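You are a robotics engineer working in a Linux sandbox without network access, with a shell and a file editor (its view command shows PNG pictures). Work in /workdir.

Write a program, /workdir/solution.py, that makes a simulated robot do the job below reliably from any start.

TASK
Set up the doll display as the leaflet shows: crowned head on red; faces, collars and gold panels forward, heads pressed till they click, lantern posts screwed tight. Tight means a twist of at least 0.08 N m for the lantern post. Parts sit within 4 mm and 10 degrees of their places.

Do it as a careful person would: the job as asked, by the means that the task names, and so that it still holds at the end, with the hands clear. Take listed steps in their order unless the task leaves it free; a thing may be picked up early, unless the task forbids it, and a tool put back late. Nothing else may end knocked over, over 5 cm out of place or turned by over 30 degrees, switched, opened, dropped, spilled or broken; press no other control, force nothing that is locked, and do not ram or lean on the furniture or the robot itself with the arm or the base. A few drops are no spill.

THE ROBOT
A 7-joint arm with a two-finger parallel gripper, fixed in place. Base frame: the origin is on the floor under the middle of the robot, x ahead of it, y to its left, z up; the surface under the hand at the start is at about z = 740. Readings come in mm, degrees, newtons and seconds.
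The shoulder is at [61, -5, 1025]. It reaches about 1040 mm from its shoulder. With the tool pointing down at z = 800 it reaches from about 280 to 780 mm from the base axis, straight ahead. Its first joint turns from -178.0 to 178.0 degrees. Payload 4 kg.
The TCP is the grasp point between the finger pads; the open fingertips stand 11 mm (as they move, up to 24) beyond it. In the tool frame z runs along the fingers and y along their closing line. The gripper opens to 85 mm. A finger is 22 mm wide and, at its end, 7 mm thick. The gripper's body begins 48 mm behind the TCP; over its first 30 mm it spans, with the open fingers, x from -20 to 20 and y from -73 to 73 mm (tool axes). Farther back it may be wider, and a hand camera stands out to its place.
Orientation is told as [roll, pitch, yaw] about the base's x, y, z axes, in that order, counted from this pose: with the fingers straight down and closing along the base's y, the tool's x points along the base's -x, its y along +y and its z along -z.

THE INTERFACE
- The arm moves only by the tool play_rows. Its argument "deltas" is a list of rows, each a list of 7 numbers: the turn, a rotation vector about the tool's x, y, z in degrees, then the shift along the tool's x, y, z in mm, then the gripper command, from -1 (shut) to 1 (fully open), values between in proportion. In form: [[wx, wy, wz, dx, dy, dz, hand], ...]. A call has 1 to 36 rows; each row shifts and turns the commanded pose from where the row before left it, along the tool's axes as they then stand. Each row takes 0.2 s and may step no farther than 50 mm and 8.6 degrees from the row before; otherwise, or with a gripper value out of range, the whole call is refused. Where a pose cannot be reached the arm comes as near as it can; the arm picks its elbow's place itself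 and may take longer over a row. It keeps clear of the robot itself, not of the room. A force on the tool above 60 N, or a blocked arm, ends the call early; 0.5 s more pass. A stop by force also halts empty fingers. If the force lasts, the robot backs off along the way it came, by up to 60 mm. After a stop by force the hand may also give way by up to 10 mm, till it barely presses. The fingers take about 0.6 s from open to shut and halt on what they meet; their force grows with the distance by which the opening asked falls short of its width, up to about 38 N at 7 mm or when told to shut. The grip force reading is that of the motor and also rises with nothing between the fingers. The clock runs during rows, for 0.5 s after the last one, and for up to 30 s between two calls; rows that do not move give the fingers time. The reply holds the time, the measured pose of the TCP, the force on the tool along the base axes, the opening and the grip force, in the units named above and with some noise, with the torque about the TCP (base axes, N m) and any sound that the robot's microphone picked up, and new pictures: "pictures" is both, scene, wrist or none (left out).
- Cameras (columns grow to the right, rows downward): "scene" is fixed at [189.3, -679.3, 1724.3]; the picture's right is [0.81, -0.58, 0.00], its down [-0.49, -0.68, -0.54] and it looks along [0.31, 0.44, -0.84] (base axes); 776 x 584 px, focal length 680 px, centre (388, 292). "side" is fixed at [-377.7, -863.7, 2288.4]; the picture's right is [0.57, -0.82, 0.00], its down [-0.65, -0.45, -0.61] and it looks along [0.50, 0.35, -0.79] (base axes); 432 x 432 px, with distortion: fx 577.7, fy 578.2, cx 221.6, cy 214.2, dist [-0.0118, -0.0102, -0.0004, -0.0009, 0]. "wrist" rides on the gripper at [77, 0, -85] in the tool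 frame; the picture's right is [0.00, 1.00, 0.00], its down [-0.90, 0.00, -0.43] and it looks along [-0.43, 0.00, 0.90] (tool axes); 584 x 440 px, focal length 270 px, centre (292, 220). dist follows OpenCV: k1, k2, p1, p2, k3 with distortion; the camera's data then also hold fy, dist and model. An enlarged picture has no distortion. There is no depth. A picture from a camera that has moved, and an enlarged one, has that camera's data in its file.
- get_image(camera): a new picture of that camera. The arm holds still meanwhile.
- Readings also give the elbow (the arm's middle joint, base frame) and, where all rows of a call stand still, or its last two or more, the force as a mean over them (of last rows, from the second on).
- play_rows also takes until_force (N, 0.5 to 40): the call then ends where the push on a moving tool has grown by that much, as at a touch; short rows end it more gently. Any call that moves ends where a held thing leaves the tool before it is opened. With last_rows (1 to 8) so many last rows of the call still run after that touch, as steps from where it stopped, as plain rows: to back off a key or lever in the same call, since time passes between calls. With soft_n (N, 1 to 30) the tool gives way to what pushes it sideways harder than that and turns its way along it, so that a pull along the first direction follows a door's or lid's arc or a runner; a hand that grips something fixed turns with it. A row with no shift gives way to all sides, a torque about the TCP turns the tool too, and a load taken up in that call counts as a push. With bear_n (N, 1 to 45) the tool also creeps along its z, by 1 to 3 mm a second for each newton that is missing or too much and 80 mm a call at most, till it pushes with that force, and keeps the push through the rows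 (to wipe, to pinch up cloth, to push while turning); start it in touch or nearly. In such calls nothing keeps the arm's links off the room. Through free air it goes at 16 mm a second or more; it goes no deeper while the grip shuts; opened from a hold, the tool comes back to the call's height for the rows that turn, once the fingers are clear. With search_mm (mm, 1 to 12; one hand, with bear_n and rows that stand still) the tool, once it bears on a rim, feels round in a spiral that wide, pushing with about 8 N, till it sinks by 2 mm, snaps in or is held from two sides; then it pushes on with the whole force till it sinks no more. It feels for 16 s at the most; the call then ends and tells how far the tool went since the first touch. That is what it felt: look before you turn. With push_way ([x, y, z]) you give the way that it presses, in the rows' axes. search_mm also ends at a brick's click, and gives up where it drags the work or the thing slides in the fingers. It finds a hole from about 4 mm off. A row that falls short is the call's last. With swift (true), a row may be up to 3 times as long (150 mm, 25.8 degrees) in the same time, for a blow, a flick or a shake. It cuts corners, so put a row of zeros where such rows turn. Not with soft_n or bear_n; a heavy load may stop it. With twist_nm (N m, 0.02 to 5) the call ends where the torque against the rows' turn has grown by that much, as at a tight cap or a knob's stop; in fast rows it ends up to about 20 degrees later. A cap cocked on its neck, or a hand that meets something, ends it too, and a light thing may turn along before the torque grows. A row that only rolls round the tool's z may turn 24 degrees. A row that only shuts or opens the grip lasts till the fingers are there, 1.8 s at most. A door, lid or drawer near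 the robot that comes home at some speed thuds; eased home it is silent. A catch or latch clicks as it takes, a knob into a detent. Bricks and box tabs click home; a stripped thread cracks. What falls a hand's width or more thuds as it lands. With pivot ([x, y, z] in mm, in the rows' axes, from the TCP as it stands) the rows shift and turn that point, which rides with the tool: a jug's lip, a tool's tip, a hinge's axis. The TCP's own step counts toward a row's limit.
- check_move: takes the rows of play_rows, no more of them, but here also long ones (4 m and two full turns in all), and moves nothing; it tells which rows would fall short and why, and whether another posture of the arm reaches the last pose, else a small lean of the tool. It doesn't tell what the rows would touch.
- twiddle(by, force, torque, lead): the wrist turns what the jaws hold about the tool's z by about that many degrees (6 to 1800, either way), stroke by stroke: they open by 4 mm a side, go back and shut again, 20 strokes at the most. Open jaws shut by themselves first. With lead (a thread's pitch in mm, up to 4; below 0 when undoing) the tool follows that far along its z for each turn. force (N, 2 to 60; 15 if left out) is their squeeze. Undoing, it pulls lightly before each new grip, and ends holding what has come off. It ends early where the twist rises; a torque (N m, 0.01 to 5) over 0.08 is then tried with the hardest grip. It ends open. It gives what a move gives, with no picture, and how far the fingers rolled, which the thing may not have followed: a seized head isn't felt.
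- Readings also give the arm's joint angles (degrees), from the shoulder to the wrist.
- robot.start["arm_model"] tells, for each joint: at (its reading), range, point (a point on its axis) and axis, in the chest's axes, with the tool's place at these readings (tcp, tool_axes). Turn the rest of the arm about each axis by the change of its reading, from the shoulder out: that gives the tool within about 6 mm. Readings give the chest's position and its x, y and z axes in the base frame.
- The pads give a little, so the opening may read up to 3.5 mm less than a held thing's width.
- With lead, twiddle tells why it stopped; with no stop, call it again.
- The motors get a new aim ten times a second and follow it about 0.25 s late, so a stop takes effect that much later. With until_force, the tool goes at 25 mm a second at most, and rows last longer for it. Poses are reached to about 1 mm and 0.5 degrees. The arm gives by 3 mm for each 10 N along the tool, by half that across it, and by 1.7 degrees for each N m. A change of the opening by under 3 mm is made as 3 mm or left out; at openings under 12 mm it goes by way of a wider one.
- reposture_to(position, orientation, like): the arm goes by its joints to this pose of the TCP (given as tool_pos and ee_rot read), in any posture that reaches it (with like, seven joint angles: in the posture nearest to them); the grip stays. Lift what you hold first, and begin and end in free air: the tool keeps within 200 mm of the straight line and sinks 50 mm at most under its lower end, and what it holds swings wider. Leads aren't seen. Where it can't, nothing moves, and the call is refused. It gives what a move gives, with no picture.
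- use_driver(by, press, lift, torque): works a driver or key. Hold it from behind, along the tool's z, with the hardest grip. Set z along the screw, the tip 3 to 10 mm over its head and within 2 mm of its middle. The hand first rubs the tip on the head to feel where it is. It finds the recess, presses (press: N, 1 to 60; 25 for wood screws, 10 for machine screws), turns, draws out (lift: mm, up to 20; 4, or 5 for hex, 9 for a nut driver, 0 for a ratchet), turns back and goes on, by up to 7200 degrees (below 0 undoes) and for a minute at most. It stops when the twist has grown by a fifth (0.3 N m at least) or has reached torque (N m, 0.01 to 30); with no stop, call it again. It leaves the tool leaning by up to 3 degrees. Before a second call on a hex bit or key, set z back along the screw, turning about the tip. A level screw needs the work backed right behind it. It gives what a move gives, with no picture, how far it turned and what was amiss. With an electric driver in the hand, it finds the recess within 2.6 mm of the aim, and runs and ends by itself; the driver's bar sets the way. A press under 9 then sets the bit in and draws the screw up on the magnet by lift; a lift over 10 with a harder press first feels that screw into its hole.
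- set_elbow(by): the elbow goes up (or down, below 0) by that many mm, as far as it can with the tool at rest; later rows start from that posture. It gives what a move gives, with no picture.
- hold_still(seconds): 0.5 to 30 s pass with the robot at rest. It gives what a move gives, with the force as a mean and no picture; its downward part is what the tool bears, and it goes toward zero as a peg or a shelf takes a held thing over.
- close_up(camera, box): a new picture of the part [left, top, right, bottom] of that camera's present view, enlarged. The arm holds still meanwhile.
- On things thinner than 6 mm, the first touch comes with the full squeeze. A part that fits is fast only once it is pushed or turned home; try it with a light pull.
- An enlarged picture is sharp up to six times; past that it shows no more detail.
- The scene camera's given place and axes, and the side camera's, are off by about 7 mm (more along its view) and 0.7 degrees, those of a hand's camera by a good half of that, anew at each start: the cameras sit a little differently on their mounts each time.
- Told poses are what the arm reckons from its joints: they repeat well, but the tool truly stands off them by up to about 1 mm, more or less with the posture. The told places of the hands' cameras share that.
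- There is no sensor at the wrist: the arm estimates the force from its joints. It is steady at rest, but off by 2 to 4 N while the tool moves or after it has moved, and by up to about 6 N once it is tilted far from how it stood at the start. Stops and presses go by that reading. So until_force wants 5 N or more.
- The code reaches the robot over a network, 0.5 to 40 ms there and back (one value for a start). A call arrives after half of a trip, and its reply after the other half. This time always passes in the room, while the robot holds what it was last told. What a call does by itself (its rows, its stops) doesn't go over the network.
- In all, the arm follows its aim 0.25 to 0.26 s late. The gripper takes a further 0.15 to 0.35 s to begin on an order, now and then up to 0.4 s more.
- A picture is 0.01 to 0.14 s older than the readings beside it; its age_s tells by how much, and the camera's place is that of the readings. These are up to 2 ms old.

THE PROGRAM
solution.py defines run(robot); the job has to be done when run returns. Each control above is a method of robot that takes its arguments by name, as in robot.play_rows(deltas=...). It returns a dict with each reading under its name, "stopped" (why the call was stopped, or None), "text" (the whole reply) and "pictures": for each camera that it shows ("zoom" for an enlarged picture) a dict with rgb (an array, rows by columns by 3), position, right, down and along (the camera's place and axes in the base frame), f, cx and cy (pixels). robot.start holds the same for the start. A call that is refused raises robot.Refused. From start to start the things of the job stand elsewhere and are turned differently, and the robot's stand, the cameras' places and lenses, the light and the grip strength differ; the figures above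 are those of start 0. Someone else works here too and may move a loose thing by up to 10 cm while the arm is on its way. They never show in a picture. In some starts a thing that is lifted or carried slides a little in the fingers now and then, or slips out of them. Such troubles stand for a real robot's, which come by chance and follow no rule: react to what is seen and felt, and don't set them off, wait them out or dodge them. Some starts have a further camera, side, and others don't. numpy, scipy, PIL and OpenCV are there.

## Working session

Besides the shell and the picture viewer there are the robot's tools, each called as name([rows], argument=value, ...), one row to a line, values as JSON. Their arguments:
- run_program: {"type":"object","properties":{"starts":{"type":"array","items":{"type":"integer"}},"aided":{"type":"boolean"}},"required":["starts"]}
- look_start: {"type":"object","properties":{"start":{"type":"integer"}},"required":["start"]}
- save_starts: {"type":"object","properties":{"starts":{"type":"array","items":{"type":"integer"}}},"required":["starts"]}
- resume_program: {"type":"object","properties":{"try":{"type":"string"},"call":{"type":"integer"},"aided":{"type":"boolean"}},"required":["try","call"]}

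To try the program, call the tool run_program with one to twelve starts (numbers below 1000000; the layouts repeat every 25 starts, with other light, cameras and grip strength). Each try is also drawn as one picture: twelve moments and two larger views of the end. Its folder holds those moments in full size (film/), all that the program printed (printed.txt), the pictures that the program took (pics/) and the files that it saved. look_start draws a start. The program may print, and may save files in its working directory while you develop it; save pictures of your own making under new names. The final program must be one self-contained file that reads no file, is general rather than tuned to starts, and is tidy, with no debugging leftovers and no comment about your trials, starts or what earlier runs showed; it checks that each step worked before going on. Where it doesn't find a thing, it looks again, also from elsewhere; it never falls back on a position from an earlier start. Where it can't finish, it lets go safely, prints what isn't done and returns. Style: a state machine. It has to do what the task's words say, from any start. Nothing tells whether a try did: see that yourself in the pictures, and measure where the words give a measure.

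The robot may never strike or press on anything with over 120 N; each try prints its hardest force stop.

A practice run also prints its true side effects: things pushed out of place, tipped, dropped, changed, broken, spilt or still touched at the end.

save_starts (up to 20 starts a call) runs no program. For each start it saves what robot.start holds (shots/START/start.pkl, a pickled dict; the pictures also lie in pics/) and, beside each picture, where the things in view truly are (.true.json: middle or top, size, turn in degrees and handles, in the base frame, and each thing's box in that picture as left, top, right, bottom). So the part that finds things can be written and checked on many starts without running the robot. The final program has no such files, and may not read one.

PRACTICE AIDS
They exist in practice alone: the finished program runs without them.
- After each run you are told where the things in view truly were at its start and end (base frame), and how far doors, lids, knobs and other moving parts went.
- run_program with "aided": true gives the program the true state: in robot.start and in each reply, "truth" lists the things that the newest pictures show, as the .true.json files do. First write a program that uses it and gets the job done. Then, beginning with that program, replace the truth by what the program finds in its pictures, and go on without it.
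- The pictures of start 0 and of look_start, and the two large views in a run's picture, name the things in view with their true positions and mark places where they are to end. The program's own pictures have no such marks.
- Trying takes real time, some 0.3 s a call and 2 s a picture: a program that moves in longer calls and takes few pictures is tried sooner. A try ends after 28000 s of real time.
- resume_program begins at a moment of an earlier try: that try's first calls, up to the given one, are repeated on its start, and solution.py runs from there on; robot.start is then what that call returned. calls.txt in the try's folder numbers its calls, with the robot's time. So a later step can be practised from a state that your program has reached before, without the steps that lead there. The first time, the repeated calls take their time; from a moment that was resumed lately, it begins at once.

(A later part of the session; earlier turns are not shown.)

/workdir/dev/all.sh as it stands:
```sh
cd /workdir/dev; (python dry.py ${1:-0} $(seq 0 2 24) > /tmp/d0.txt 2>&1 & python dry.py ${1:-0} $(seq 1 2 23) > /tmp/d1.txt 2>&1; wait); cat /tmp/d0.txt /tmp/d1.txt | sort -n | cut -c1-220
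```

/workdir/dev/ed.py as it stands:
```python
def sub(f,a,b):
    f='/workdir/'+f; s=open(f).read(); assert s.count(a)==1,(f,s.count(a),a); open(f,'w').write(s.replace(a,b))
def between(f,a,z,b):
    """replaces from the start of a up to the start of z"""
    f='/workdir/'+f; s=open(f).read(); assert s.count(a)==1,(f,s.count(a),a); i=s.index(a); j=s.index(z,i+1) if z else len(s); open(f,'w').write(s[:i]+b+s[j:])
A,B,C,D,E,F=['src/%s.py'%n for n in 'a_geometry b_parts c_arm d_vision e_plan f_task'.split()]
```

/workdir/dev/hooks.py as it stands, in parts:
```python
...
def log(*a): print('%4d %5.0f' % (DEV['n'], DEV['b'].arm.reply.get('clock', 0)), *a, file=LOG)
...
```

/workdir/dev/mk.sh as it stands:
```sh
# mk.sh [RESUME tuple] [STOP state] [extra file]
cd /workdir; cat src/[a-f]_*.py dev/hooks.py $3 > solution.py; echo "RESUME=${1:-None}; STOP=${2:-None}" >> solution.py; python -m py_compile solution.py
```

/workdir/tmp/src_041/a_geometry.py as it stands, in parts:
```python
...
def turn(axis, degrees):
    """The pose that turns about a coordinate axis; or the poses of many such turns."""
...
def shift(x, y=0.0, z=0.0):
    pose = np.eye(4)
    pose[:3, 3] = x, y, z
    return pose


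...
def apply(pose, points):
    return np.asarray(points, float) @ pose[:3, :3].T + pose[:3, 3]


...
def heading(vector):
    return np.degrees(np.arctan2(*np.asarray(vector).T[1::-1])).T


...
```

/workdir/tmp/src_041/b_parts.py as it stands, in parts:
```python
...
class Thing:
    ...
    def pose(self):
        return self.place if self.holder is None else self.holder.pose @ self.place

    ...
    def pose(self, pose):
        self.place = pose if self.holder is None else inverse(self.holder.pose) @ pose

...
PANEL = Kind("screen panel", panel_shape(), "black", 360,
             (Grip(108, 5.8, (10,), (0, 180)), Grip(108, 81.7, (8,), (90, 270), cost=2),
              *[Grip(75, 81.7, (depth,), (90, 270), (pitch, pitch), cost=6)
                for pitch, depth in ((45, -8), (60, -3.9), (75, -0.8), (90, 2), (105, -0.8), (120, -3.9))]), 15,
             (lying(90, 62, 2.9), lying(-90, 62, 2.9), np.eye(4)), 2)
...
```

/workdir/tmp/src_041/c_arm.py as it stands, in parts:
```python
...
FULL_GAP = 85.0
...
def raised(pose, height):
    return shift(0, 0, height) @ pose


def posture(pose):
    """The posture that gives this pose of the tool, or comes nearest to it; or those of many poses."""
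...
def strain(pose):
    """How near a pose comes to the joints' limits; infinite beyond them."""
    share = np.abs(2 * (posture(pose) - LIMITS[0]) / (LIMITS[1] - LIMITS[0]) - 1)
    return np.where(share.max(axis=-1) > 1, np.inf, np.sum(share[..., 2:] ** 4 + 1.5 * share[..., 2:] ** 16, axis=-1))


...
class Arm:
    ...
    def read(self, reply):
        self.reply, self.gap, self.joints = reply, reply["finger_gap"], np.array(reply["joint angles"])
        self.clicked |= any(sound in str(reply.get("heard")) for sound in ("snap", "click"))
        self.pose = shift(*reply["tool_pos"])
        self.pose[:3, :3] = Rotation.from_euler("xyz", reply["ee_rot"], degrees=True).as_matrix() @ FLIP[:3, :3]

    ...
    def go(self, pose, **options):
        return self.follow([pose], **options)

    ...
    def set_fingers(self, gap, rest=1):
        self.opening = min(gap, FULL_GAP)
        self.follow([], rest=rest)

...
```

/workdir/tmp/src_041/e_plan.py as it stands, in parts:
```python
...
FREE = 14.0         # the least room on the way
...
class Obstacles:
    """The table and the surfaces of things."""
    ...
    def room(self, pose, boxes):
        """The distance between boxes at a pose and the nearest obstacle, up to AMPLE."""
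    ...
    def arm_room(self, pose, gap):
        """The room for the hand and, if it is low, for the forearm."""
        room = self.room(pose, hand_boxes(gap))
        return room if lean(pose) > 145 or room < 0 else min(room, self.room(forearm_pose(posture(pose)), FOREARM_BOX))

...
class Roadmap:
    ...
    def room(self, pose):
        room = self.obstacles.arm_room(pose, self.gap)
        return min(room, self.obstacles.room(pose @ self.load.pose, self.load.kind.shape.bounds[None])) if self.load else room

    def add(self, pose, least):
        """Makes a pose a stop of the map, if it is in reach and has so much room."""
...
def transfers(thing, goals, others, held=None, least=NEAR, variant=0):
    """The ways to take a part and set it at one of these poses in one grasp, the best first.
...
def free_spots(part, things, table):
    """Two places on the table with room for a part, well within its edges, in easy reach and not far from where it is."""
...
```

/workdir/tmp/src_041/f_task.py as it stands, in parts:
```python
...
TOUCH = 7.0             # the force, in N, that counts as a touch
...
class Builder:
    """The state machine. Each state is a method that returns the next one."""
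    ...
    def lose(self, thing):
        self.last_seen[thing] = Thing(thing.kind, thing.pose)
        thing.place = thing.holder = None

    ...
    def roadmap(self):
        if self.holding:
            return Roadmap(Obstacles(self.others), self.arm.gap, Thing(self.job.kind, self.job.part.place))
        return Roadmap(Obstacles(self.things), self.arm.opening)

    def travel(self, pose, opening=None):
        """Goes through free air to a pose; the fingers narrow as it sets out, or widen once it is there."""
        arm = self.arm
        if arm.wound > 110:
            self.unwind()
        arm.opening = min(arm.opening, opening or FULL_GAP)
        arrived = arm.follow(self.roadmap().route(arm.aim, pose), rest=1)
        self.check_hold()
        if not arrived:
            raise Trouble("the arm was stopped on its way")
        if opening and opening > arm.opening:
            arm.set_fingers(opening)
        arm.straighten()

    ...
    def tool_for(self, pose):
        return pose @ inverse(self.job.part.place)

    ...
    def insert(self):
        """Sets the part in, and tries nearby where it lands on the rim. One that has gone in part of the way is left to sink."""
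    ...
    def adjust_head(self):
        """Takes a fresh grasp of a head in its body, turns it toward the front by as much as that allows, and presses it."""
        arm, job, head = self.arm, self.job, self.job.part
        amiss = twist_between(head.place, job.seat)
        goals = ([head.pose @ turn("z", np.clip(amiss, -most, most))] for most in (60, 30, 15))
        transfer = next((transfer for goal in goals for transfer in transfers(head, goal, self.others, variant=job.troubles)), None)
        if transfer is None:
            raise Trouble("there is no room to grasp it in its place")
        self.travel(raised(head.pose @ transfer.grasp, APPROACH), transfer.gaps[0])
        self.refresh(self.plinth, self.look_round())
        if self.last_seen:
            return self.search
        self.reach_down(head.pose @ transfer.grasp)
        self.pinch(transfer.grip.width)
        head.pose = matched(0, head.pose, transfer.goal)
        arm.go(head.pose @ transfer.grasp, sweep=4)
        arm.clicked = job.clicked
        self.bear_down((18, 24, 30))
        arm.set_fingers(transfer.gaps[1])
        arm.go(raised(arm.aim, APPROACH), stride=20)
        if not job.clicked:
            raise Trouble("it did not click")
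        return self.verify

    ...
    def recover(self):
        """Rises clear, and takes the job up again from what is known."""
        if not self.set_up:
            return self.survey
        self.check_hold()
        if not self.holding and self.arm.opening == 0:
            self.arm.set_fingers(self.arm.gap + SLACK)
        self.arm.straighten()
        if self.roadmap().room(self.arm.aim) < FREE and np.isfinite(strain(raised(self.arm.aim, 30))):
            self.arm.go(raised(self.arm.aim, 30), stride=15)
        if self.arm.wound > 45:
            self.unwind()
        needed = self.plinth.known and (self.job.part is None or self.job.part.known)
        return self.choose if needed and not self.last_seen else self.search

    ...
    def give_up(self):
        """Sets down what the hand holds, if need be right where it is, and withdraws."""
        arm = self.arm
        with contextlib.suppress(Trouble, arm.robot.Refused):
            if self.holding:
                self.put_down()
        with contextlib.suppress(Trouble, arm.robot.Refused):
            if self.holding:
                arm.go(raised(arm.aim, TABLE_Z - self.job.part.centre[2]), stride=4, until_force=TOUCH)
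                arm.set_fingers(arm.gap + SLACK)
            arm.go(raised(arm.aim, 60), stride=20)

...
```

```bash
cd /workdir; cat src/a_geometry.py; sed -n '288,360p' src/e_plan.py
```

```text
"""Sets up the doll display as the leaflet shows.

All parts are found by fitting their models to pictures of the hand camera.
Lengths are in mm and angles in degrees; a pose is a 4 x 4 matrix in the base frame.
"""
import contextlib
import copy
import itertools
from dataclasses import dataclass

import cv2
import numpy as np
from scipy import ndimage
from scipy.optimize import least_squares
from scipy.sparse.csgraph import dijkstra
from scipy.spatial import KDTree
from scipy.spatial.distance import cdist
from scipy.spatial.transform import Rotation

TABLE_Z = 740.0
UP = np.array([0.0, 0.0, 1.0])


# ---------------------------------------------------------------------------- poses

def turn(axis, degrees):
    """The pose that turns about a coordinate axis; or the poses of many such turns."""
    c, s = np.cos(np.radians(degrees)), np.sin(np.radians(degrees))
    i, j = {"x": (1, 2), "y": (2, 0), "z": (0, 1)}[axis]
    pose = np.eye(4) + np.zeros(np.shape(c) + (1, 1))
    pose[..., i, i], pose[..., i, j], pose[..., j, i], pose[..., j, j] = c, -s, s, c
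    return pose


def shift(x, y=0.0, z=0.0):
    pose = np.eye(4)
    pose[:3, 3] = x, y, z
    return pose


def motion(step):
    """The pose of a shift (step[:3]) and a rotation vector (step[3:]); or the poses of many such steps."""
    step = np.asarray(step, float)
    pose = np.tile(np.eye(4), step.shape[:-1] + (1, 1))
    pose[..., :3, :3] = Rotation.from_rotvec(step[..., 3:], degrees=True).as_matrix()
    pose[..., :3, 3] = step[..., :3]
    return pose


def nudged(pose, step):
    """The pose shifted along, and turned in place about, the base axes; or many poses, each by its step."""
    out = motion(step)
    out[..., :3, :3] = out[..., :3, :3] @ pose[..., :3, :3]
    out[..., :3, 3] += pose[..., :3, 3]
    return out


def difference(pose, origin):
    """The step with which nudged() takes origin to pose."""
    rotation = Rotation.from_matrix(pose[:3, :3] @ origin[:3, :3].T)
    return np.r_[pose[:3, 3] - origin[:3, 3], rotation.as_rotvec(degrees=True)]


def inverse(pose):
    return np.linalg.inv(pose)


def apply(pose, points):
    return np.asarray(points, float) @ pose[:3, :3].T + pose[:3, 3]


def unit(vectors):
    return vectors / np.maximum(np.linalg.norm(vectors, axis=-1, keepdims=True), 1e-9)


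def angle_between(a, b):
    return np.degrees(np.arccos(np.clip(unit(a) @ unit(b), -1, 1)))


def heading(vector):
    return np.degrees(np.arctan2(*np.asarray(vector).T[1::-1])).T


def lean(pose):
    return angle_between(pose[..., :3, 2], UP)


def wrap(degrees, period=360.0):
    return (degrees + period / 2) % period - period / 2


# ---------------------------------------------------------------------------- solids

def outline(corners, spacing=2.0, closed=True):
    """Points along a polygon, clear of its corners, and their tangents."""
    corners = np.asarray(corners, float)
    ends = np.roll(corners, -1, axis=0)
    points, tangents = [], []
    for a, b in list(zip(corners, ends))[:None if closed else -1]:
        count = int(np.clip(np.linalg.norm(b - a) / spacing, 5, 40))
        points.append(a + np.outer(np.arange(1, count + 1) / (count + 1), b - a))
        tangents.append(np.tile(unit(b - a), (count, 1)))
    return np.vstack(points), np.vstack(tangents)


def rectangle(width, depth, pose):
    return outline(apply(pose, [(x * width / 2, y * depth / 2, 0) for x, y in ((-1, -1), (1, -1), (1, 1), (-1, 1))]))


def circle(radius, pose):
    angles = np.linspace(0, 2 * np.pi, int(np.clip(4 * radius, 24, 60)), endpoint=False)
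    spokes = np.c_[np.cos(angles), np.sin(angles), 0 * angles]
    return apply(pose, radius * spokes), np.cross(UP, spokes) @ pose[:3, :3].T


class Box:
    """A block that stands on the origin of its pose."""

    def __init__(self, size, material, pose=np.eye(4), crisp=True):
        self.half = np.asarray(size, float) / 2
        self.material, self.crisp = material, crisp
        self.pose = pose @ shift(0, 0, self.half[2])
        self.local = inverse(self.pose)
        self.centre, self.radius = self.pose[:3, 3], np.linalg.norm(self.half)
        self.corners = self.half * np.array(list(itertools.product((-1, 1), repeat=3)))

    def contains(self, points):
        return (np.abs(apply(self.local, points)) < self.half - 0.3).all(axis=-1)

    def surface(self, spacing):
        """Rows of point, normal and area; and the material of each row."""
        rows = []
        for k in range(3):
            i, j = (k + 1) % 3, (k + 2) % 3
            counts = np.ceil(2 * self.half / spacing).astype(int)
            u, v = np.meshgrid(*[((np.arange(counts[n]) + 0.5) / counts[n] * 2 - 1) * self.half[n] for n in (i, j)])
            for side in (-1, 1):
                face = np.zeros((u.size, 7))
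                face[:, i], face[:, j], face[:, k], face[:, 3 + k] = u.ravel(), v.ravel(), side * self.half[k], side
                face[:, 6] = 4 * self.half[i] * self.half[j] / u.size
                rows.append(face)
        rows = np.vstack(rows)
        rows[:, :3], rows[:, 3:6] = apply(self.pose, rows[:, :3]), rows[:, 3:6] @ self.pose[:3, :3].T
        return rows, [self.material] * len(rows)

    def edges(self, eye):
        x, y, z = self.half
        lines = [rectangle(2 * x, 2 * y, self.pose @ shift(0, 0, h)) for h in (-z, z)]
        return lines + [outline(apply(self.pose, [(i, j, -z), (i, j, z)]), closed=False) for i in (-x, x) for j in (-y, y)]


class Lathe:
    """A solid of revolution. Each row of its profile, from the bottom up, is a radius, a height
    and the material of the band that begins there."""

    def __init__(self, profile, pose=np.eye(4), crisp=True):
        self.corners = np.array([row[:2] for row in profile], float)
        self.materials = [row[2] for row in profile[:-1]]
        self.pose, self.local, self.crisp = pose, inverse(pose), crisp
        along = unit(np.diff(self.corners, axis=0))
        self.normals = np.c_[along[:, 1], -along[:, 0]]
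        low, high = self.corners[:, 1].min(), self.corners[:, 1].max()
        self.centre = apply(pose, [0, 0, (low + high) / 2])
        self.radius = np.hypot(self.corners[:, 0].max(), (high - low) / 2)
        self.rim = self.bands(2.0)

    def contains(self, points):
        local = apply(self.local, points)
        return np.hypot(local[..., 0], local[..., 1]) + 0.3 < np.interp(
            local[..., 2], self.corners[:, 1] + np.linspace(0.3, -0.3, len(self.corners)) * (self.corners[:, 0] == 0),
            self.corners[:, 0], left=0, right=0)

    def bands(self, spacing):
        """Rows of radius, height, normal (two columns), length and band along the profile."""
        rows = []
        for k, (a, b) in enumerate(zip(self.corners, self.corners[1:])):
            length = np.linalg.norm(b - a)
            count = int(np.ceil(length / spacing))
            rows += [[*(a + (b - a) * (n + 0.5) / count), *self.normals[k], length / count, k] for n in range(count)]
        return np.array(rows)

    def surface(self, spacing):
        rows, materials = [], []
        for r, z, out, up, length, band in self.bands(spacing):
            count = int(np.ceil(2 * np.pi * r / spacing))
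            angles = (np.arange(count) + z) * 2 * np.pi / count
            c, s, one = np.cos(angles), np.sin(angles), np.ones(count)
            rows.append(np.c_[r * c, r * s, z * one, out * c, out * s, up * one, 2 * np.pi * r * length / count * one])
            materials += [self.materials[int(band)]] * count
        rows = np.vstack(rows)
        rows[:, :3], rows[:, 3:6] = apply(self.pose, rows[:, :3]), rows[:, 3:6] @ self.pose[:3, :3].T
        return rows, materials

    def edges(self, eye):
        """The sharp rings, and the limb as it is seen from the eye."""
        sharp = np.sum(self.normals[1:] * self.normals[:-1], axis=1) < 0.9
        lines = [circle(r, self.pose @ shift(0, 0, z)) for r, z in self.corners[1:-1][sharp]]
        eye = apply(self.local, eye)
        angles = np.linspace(0, 2 * np.pi, 61)[:, None]
        r, z, out, up = self.rim[:, :4].T
        c, s, one = np.cos(angles), np.sin(angles), np.ones_like(angles)
        grid = np.stack([r * c, r * s, z * one, out * c, out * s, up * one], axis=-1)
        facing = np.sum(grid[..., 3:] * (eye - grid[..., :3]), axis=-1)
        smooth = np.sum(self.rim[1:, 2:4] * self.rim[:-1, 2:4], axis=1) >= 0.9
        for a, b, allowed in ((np.s_[:-1], np.s_[1:], True), (np.s_[:, :-1], np.s_[:, 1:], smooth)):
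            crossing = (facing[a] * facing[b] < 0) & allowed
            share = (facing[a][crossing] / (facing[a] - facing[b])[crossing])[:, None]
            limb = grid[a][crossing] * (1 - share) + grid[b][crossing] * share
            tangents = unit(np.cross(limb[:, 3:], eye - limb[:, :3]))
            lines.append((apply(self.pose, limb[:, :3]), tangents @ self.pose[:3, :3].T))
        return lines


def rod(radius, height, material, pose=np.eye(4), chamfer=0.01, crisp=True):
    return Lathe([(0, 0, material), (radius, 0, material), (radius, height - chamfer, material),
                  (radius - chamfer, height, material), (0, height, material)], pose, crisp)


def arc(radius, half_height, centre, low, high, material, count=14):
    """The profile of a spheroid between two heights."""
    angles = np.linspace(*np.arcsin(np.clip((np.array([low, high]) - centre) / half_height, -1, 1)), count + 1)
    return [(round(radius * np.cos(a), 6), centre + half_height * np.sin(a), material) for a in angles]


def hidden(solids, points, eye):
    """Which points have one of the solids between them and the eye."""
    behind = np.zeros(len(points), bool)
    rays, lengths = unit(eye - points), np.linalg.norm(eye - points, axis=1)
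    for solid in solids:
        nearest = np.sum((solid.centre - points) * rays, axis=1)
        miss = np.linalg.norm(points + nearest[:, None] * rays - solid.centre, axis=1)
        near = ~behind & (miss < solid.radius) & (nearest > -solid.radius)
        if near.any():
            first = np.maximum(nearest[near] - solid.radius, 0.8)
            last = np.minimum(nearest[near] + solid.radius, lengths[near])
            steps = first[:, None] + np.outer(last - first, np.linspace(0, 1, 40) ** 1.3)
            behind[near] = solid.contains(points[near, None] + steps[..., None] * rays[near, None]).any(axis=1)
    return behind


class Shape:
    """A rigid thing: solids, printed or cut lines (marks), and a paint that overrides materials."""

    def __init__(self, solids, marks=(), paint=None):
        self.solids, self.marks, self.paint = solids, list(marks), paint
        self.sampled = {}
        points = self.surface(4.0)[0]
        self.bounds = np.array([points.min(axis=0), points.max(axis=0)])
        self.centre = self.bounds.mean(axis=0)
        self.radius = np.linalg.norm(points - self.centre, axis=1).max()
        self.hull = points[np.unique((points @ np.array(list(itertools.product(range(-2, 3), repeat=3))).T).argmax(axis=0))]

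    def edges(self, eye):
        """The points and tangents of the edges that show from the eye."""
        lines = self.marks + [line for solid in self.solids if solid.crisp for line in solid.edges(eye)]
        points, tangents = (np.vstack(column) for column in zip(*lines))
        shown = ~hidden(self.solids, points, eye)
        return points[shown], tangents[shown]

    def surface(self, spacing):
        """Points, normals, areas and materials of the outer surface."""
        if spacing not in self.sampled:
            patches = [solid.surface(spacing) for solid in self.solids]
            rows = np.vstack([patch[0] for patch in patches])
            materials = np.array(sum((patch[1] for patch in patches), []), object)
            outer = ~np.any([solid.contains(rows[:, :3] + 0.8 * rows[:, 3:6]) for solid in self.solids], axis=0)
            rows, materials = rows[outer], materials[outer]
            if self.paint:
                self.paint(*rows[:, :3].T, materials)
            self.sampled[spacing] = rows[:, :3], rows[:, 3:6], rows[:, 6], materials
        return self.sampled[spacing]
def dragging(panel, gap, goals, others, table):
    """The tool's ways as its fingertips, set on a panel that lies flat, draw and turn that
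    to where it can be taken to one of the goals, even if it lags a little."""
    obstacles, middle = Obstacles(others), shift(*panel.centre)
    clutter, outline = KDTree(obstacles.points[:, :2]), Obstacles([panel]).points[::9]
    yaws, tilts = np.reshape(np.meshgrid(np.arange(-75, 76, 15) + heading(panel.centre - SHOULDER), np.arange(0, 61, 10)), (2, -1))
    tools = raised(middle, PANEL.shape.bounds[1, 1]) @ turn("z", yaws + 180) @ turn("y", tilts) @ FLIP @ shift(11, 0, -fingertip(gap))
    steps = RANDOM.uniform(-1, 1, (600, 6)) * (160, 160, 0, 0, 0, 90)
    for step in sorted(steps, key=lambda step: np.abs(step).sum() + 2 * np.linalg.norm(panel.centre + step[:3] - SHOULDER)):
        moves = middle @ motion(np.linspace(0 * step, step, 9)) @ inverse(middle)
        rooms = np.array([clutter.query(apply(move, outline)[:, :2])[0].min() for move in moves])
        stops, ways = [Thing(PANEL, move @ panel.pose) for move in moves[[-1, 6]]], moves @ tools[:, None]
        costs, free = awkwardness(ways).max(axis=1), rooms.min() > min(rooms[0], FREE) - 1 and inset(table, stops[0].centre) > 90
        if free and np.isfinite(costs).any() and all(any(transfers(stop, goals, others, least=0.1)) for stop in stops):
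            for way in ways[np.argsort(costs)[:np.isfinite(costs).sum()]]:
                if all(obstacles.room_above(tool, gap, NEAR) > NEAR for tool in way):
                    yield way


def laying(part, gap, spot, others):
    """The tool's pose at which a held part comes down on a spot of the table, as nearly as it usually stands as may be.
    If it falls over, its top should not point away from the robot."""
    options, rests = [], np.array(part.kind.rest_groups[0])
    for yaw, roll, pitch in itertools.product(range(0, 360, 30), (-20, 0, 20), range(-63, 64, 7)):
        tool = shift(*spot) @ turn("z", yaw) @ turn("x", roll) @ tool_at((0, 0, 0), 0, pitch)
        pose = tool @ part.place
        lowest = apply(pose, part.kind.shape.hull)[:, 2].min()
        fall = max(lowest - extent(tool, hand_boxes(gap + SLACK))[0, 2], 0)
        tool = raised(tool, TABLE_Z + fall - lowest)
        tipped = angle_between(rests[:, 2, :3], pose[2, :3]) if part.kind.period else abs(lean(rests) - lean(pose))
        cost = tipped.min() / 5 + fall / 2 + (apply(pose, part.kind.shape.centre)[2] - lowest) / 10
        options.append((awkwardness(tool) + cost + 3 * max(pose[:2, 2] @ unit((spot - SHOULDER)[:2]), 0), tool))
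    obstacles = Obstacles(others)
    for cost, tool in sorted(options, key=lambda option: option[0]):
        if np.isfinite(cost) and obstacles.arm_room(raised(tool, FREE), gap + SLACK) > FREE - 1:
            return tool
    raise Trouble("there is no room to lay it down")


def free_spots(part, things, table):
    """Two places on the table with room for a part, well within its edges, in easy reach and not far from where it is."""
    grid = floor_plan(0)[::5, ::5].reshape(-1, 3)
    margin = np.array([inset(table, point) for point in grid])
    grid, margin = grid[margin > 70], margin[margin > 70]
    clearance = KDTree(Obstacles(things).points[:, :2]).query(grid[:, :2])[0]
    worth = np.minimum(clearance, 70 + 1.5 * part.kind.shape.radius) + 0.4 * np.minimum(margin, 200)
    worth -= 0.25 * abs(np.linalg.norm((grid - SHOULDER)[:, :2], axis=1) - 520) + 0.02 * np.linalg.norm(grid - part.centre, axis=1)
    first = grid[worth.argmax()]
    return first, grid[(worth - 1000 * (np.linalg.norm(grid - first, axis=1) < 150)).argmax()]


def plan_strokes(post, others):
    """The pitch of the tool and its yaws, from first to last, for the strokes that screw a post down."""
    grip, obstacles, options = POST.grips[0], Obstacles(others), []
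    boxes, yaws = hand_boxes(grip.width + SLACK), np.arange(720, 0, -7.5)
    for pitch in (0, 10, 20, 30, 37, -10, -20, -30, -37):
        tools = [post.pose @ grip.tool(yaw, pitch) for yaw in yaws[:48]]
        free = [np.isfinite(strain(tool)) and obstacles.room(tool, boxes) > 5 for tool in tools] * 2
        for first in range(48):
            if free[first] and np.isfinite(strain(raised(tools[first], APPROACH))):
                count = min((free[first:] + [False]).index(False), 37)
                options.append((count * (1 if pitch else 2.5) - 0.1 * abs(pitch), pitch, yaws[first:first + count]))
    _, pitch, yaws = max(options, key=lambda option: option[0], default=(0, 0, ()))
    if len(yaws) < 5:
        raise Trouble("there is no room to turn the post")
    return pitch, yaws
```

```bash
cd /workdir; python - <<'EOF'
import sys; sys.path.insert(0,'dev')
from ed import *
sub(F,'''    def travel(self, pose, opening=None):''','''    def gain_room(self, room):
        """Raises the hand a little, if this room round it is tight and the arm can."""
        if room < FREE and np.isfinite(strain(raised(self.arm.aim, 30))):
            self.arm.go(raised(self.arm.aim, 30), stride=15)

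    def travel(self, pose, opening=None):''')
sub(F,'''        arm.opening = min(arm.opening, opening or FULL_GAP)
''','''        if opening and opening < arm.opening:
            self.gain_room(Obstacles(self.things).arm_room(arm.aim, opening))
            arm.opening = opening
''')
sub(F,'''        if self.roadmap().room(self.arm.aim) < FREE and np.isfinite(strain(raised(self.arm.aim, 30))):
            self.arm.go(raised(self.arm.aim, 30), stride=15)
''','''        self.gain_room(self.roadmap().room(self.arm.aim))
''')
sub(F,'''        transfer = next((transfer for goal in goals for transfer in transfers(head, goal, self.others, variant=job.troubles)), None)
''','''        ways = (way for goal in goals for way in transfers(head, goal, self.others, variant=job.troubles))
        transfer = next((way for way in ways if np.ptp(posture(np.array([head.pose, way.goal]) @ way.grasp), axis=0).max() < 100), None)
''')
s=open(F).read(); s=s.replace('contextlib.suppress(Trouble, arm.robot.Refused)','contextlib.suppress(Exception)'); open(F,'w').write(s)
sub(E,'clutter, outline = KDTree','clutter, face = KDTree')
sub(E,'apply(move, outline)','apply(move, face)')
EOF
cat > dev/inject5.py <<'EOF'
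# ======== injected: panels only; the first two are laid down on the table, and the rack is no stopover
START=int(os.getcwd().split('start')[-1]);INJ=dict(done=set())
_choose=Builder.choose
def choose(self):
    self.jobs=[j for j in self.jobs if j.kind is PANEL][:2]
    if self.job not in self.jobs: self.job=self.jobs[0]
    return _choose(self)
Builder.choose=choose
_stop=Builder.stopovers
Builder.stopovers=lambda self:((h,p) for h,p in _stop(self) if h is None)
_carry=Builder.carry
def carry(self):
    if self.job not in INJ['done']:
        INJ['done'].add(self.job);arm,part=self.arm,self.job.part;log('  INJECT lay flat')
        spot=free_spots(part,self.others,self.table)[0]
        P=self.tool_for(shift(*spot)@turn('z',heading(part.pose[:3,0]))@turn('x',12 if START%2 else -12))
        self.travel(raised(P,25));arm.go(raised(P,3),stride=5,until_force=TOUCH);self.lose(part);arm.set_fingers(85);arm.go(raised(arm.aim,90),stride=20)
        return self.search
    return _carry(self)
Builder.carry=carry
EOF
bash dev/all.sh | cut -c1-110; bash dev/mk.sh None None dev/inject5.py
```

```text
0 ok sim 577 cpu 6 least 2.1 grip lantern post | park  post 91; lean 5 x2; lean 4 front 42@-32 42@34 41@1 47@0
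1 ok sim 526 cpu 5 least 1.3 press crowned head | lean 5 x3 front 42@-21 42@-29 47@0 41@0 43@0 43@-42
2 ok sim 600 cpu 8 least 1.6 insert green tree | park  head 90; lean 5 x3 front 41@3 41@7 40@2 41@0 36@0 40@17
3 ok sim 567 cpu 5 least 2.1 grip lantern post | lean 5 x3 front 42@-31 42@34 41@1 47@0 41@0 43@-53
4 FAIL sim 405 cpu 8 least 2.0 grip lantern post | park  post 91; !plan crowned head: there is no room to gras
5 ok sim 538 cpu 5 least 2.7 grip lantern post | lean 5 x3 front 42@-24 41@-8 47@-2 41@-4 43@-3 43@-46
6 ok sim 618 cpu 6 least 1.9 grip blue body | park  post 91; lean 5 x2; lean 4 front 40@7 40@-4 40@2 40@2 41@0
7 ok sim 624 cpu 9 least 2.1 grip lantern post | park  post 91; park  head block x2; lean 5w; lean 5 x2 front 
8 ok sim 554 cpu 5 least 0.6 press capped head | lean 5 x3 front 42@32 42@23 47@1 41@3 43@2 43@45
9 ok sim 549 cpu 6 least 3.0 grip capped head | park  post 91; park  head block; lean 5w; lean 5 x2 front 41@-
10 ok sim 561 cpu 8 least 1.9 grip capped head | park  head 90; lean 5 x3 front 42@-19 41@-2 47@0 41@0 43@1 43
11 ok sim 573 cpu 9 least 3.0 grip lantern post | park  post 91; park  head 90; lean 5 x3 front 42@-36 42@30 4
12 ok sim 617 cpu 8 least 1.8 press capped head | park  post 91; park  head 90; lean 5 x3 front 41@-32 42@35 4
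13 ok sim 545 cpu 5 least 2.4 grip lantern post | lean 5 x3 front 41@-35 42@32 41@0 47@0 41@-1 41@37
14 ok sim 661 cpu 7 least -0.1 insert mat | park mat 0; park  head block; lean 5 x3 front 40@20 40@9 40@-4 40@
15 ok sim 596 cpu 5 least 2.7 grip lantern post | lean 5w; lean 5 x2 front 40@0 40@-3 39@0 43@3 41@2 40@-1
16 ok sim 554 cpu 6 least 3.0 grip lantern post | park  head 90; lean 5 x3 front 42@-31 42@35 41@2 47@0 41@1 4
17 ok sim 546 cpu 5 least 2.9 grip lantern post | lean 4; lean 5 x2 front 41@-22 42@-29 47@0 41@-1 43@0 41@-26
18 ok sim 507 cpu 5 least 2.1 grip lantern post | lean 5w; lean 5; lean 4 front 41@36 41@28 41@-4 41@5 43@3 41
19 ok sim 660 cpu 10 least 1.7 grip capped head | park  post 91; park  head 90; lean 5 x3 front 40@3 40@0 48@0
20 ok sim 593 cpu 10 least 2.1 grip lantern post | park  post 91 x2; lean 5 x3 front 41@36 41@27 48@-1 48@1 43
21 ok sim 620 cpu 7 least 1.6 grip capped head | park  post 91; lean 5 x3 front 41@-3 40@1 36@0 40@-2 40@-3 40
22 ok sim 611 cpu 9 least 1.8 grip crowned head | pluck; park  post 91; park  head 90; lean 5 x3 front 41@-31 
23 ok sim 565 cpu 6 least 2.1 grip lantern post | park  post 91; lean 5w; lean 5 x2 front 42@-26 42@-34 48@2 4
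24 ok sim 693 cpu 9 least 1.2 grip crowned head | park  head 90; lean 5 x2; lean 4 front 40@78 40@-79 16@-9 12
```

```bash
cd /workdir; ls; cat dev/mk.sh; wc -l solution.py src/*.py
```

```text
__pycache__
dev
pics
runs
shots
solution.py
src
start0
tmp
# mk.sh [RESUME tuple] [STOP state] [extra file]
cd /workdir; cat src/[a-f]_*.py dev/hooks.py $3 > solution.py; echo "RESUME=${1:-None}; STOP=${2:-None}" >> solution.py; python -m py_compile solution.py
  2551 solution.py
   271 src/a_geometry.py
   316 src/b_parts.py
   152 src/c_arm.py
   635 src/d_vision.py
   353 src/e_plan.py
   717 src/f_task.py
  4995 total
```

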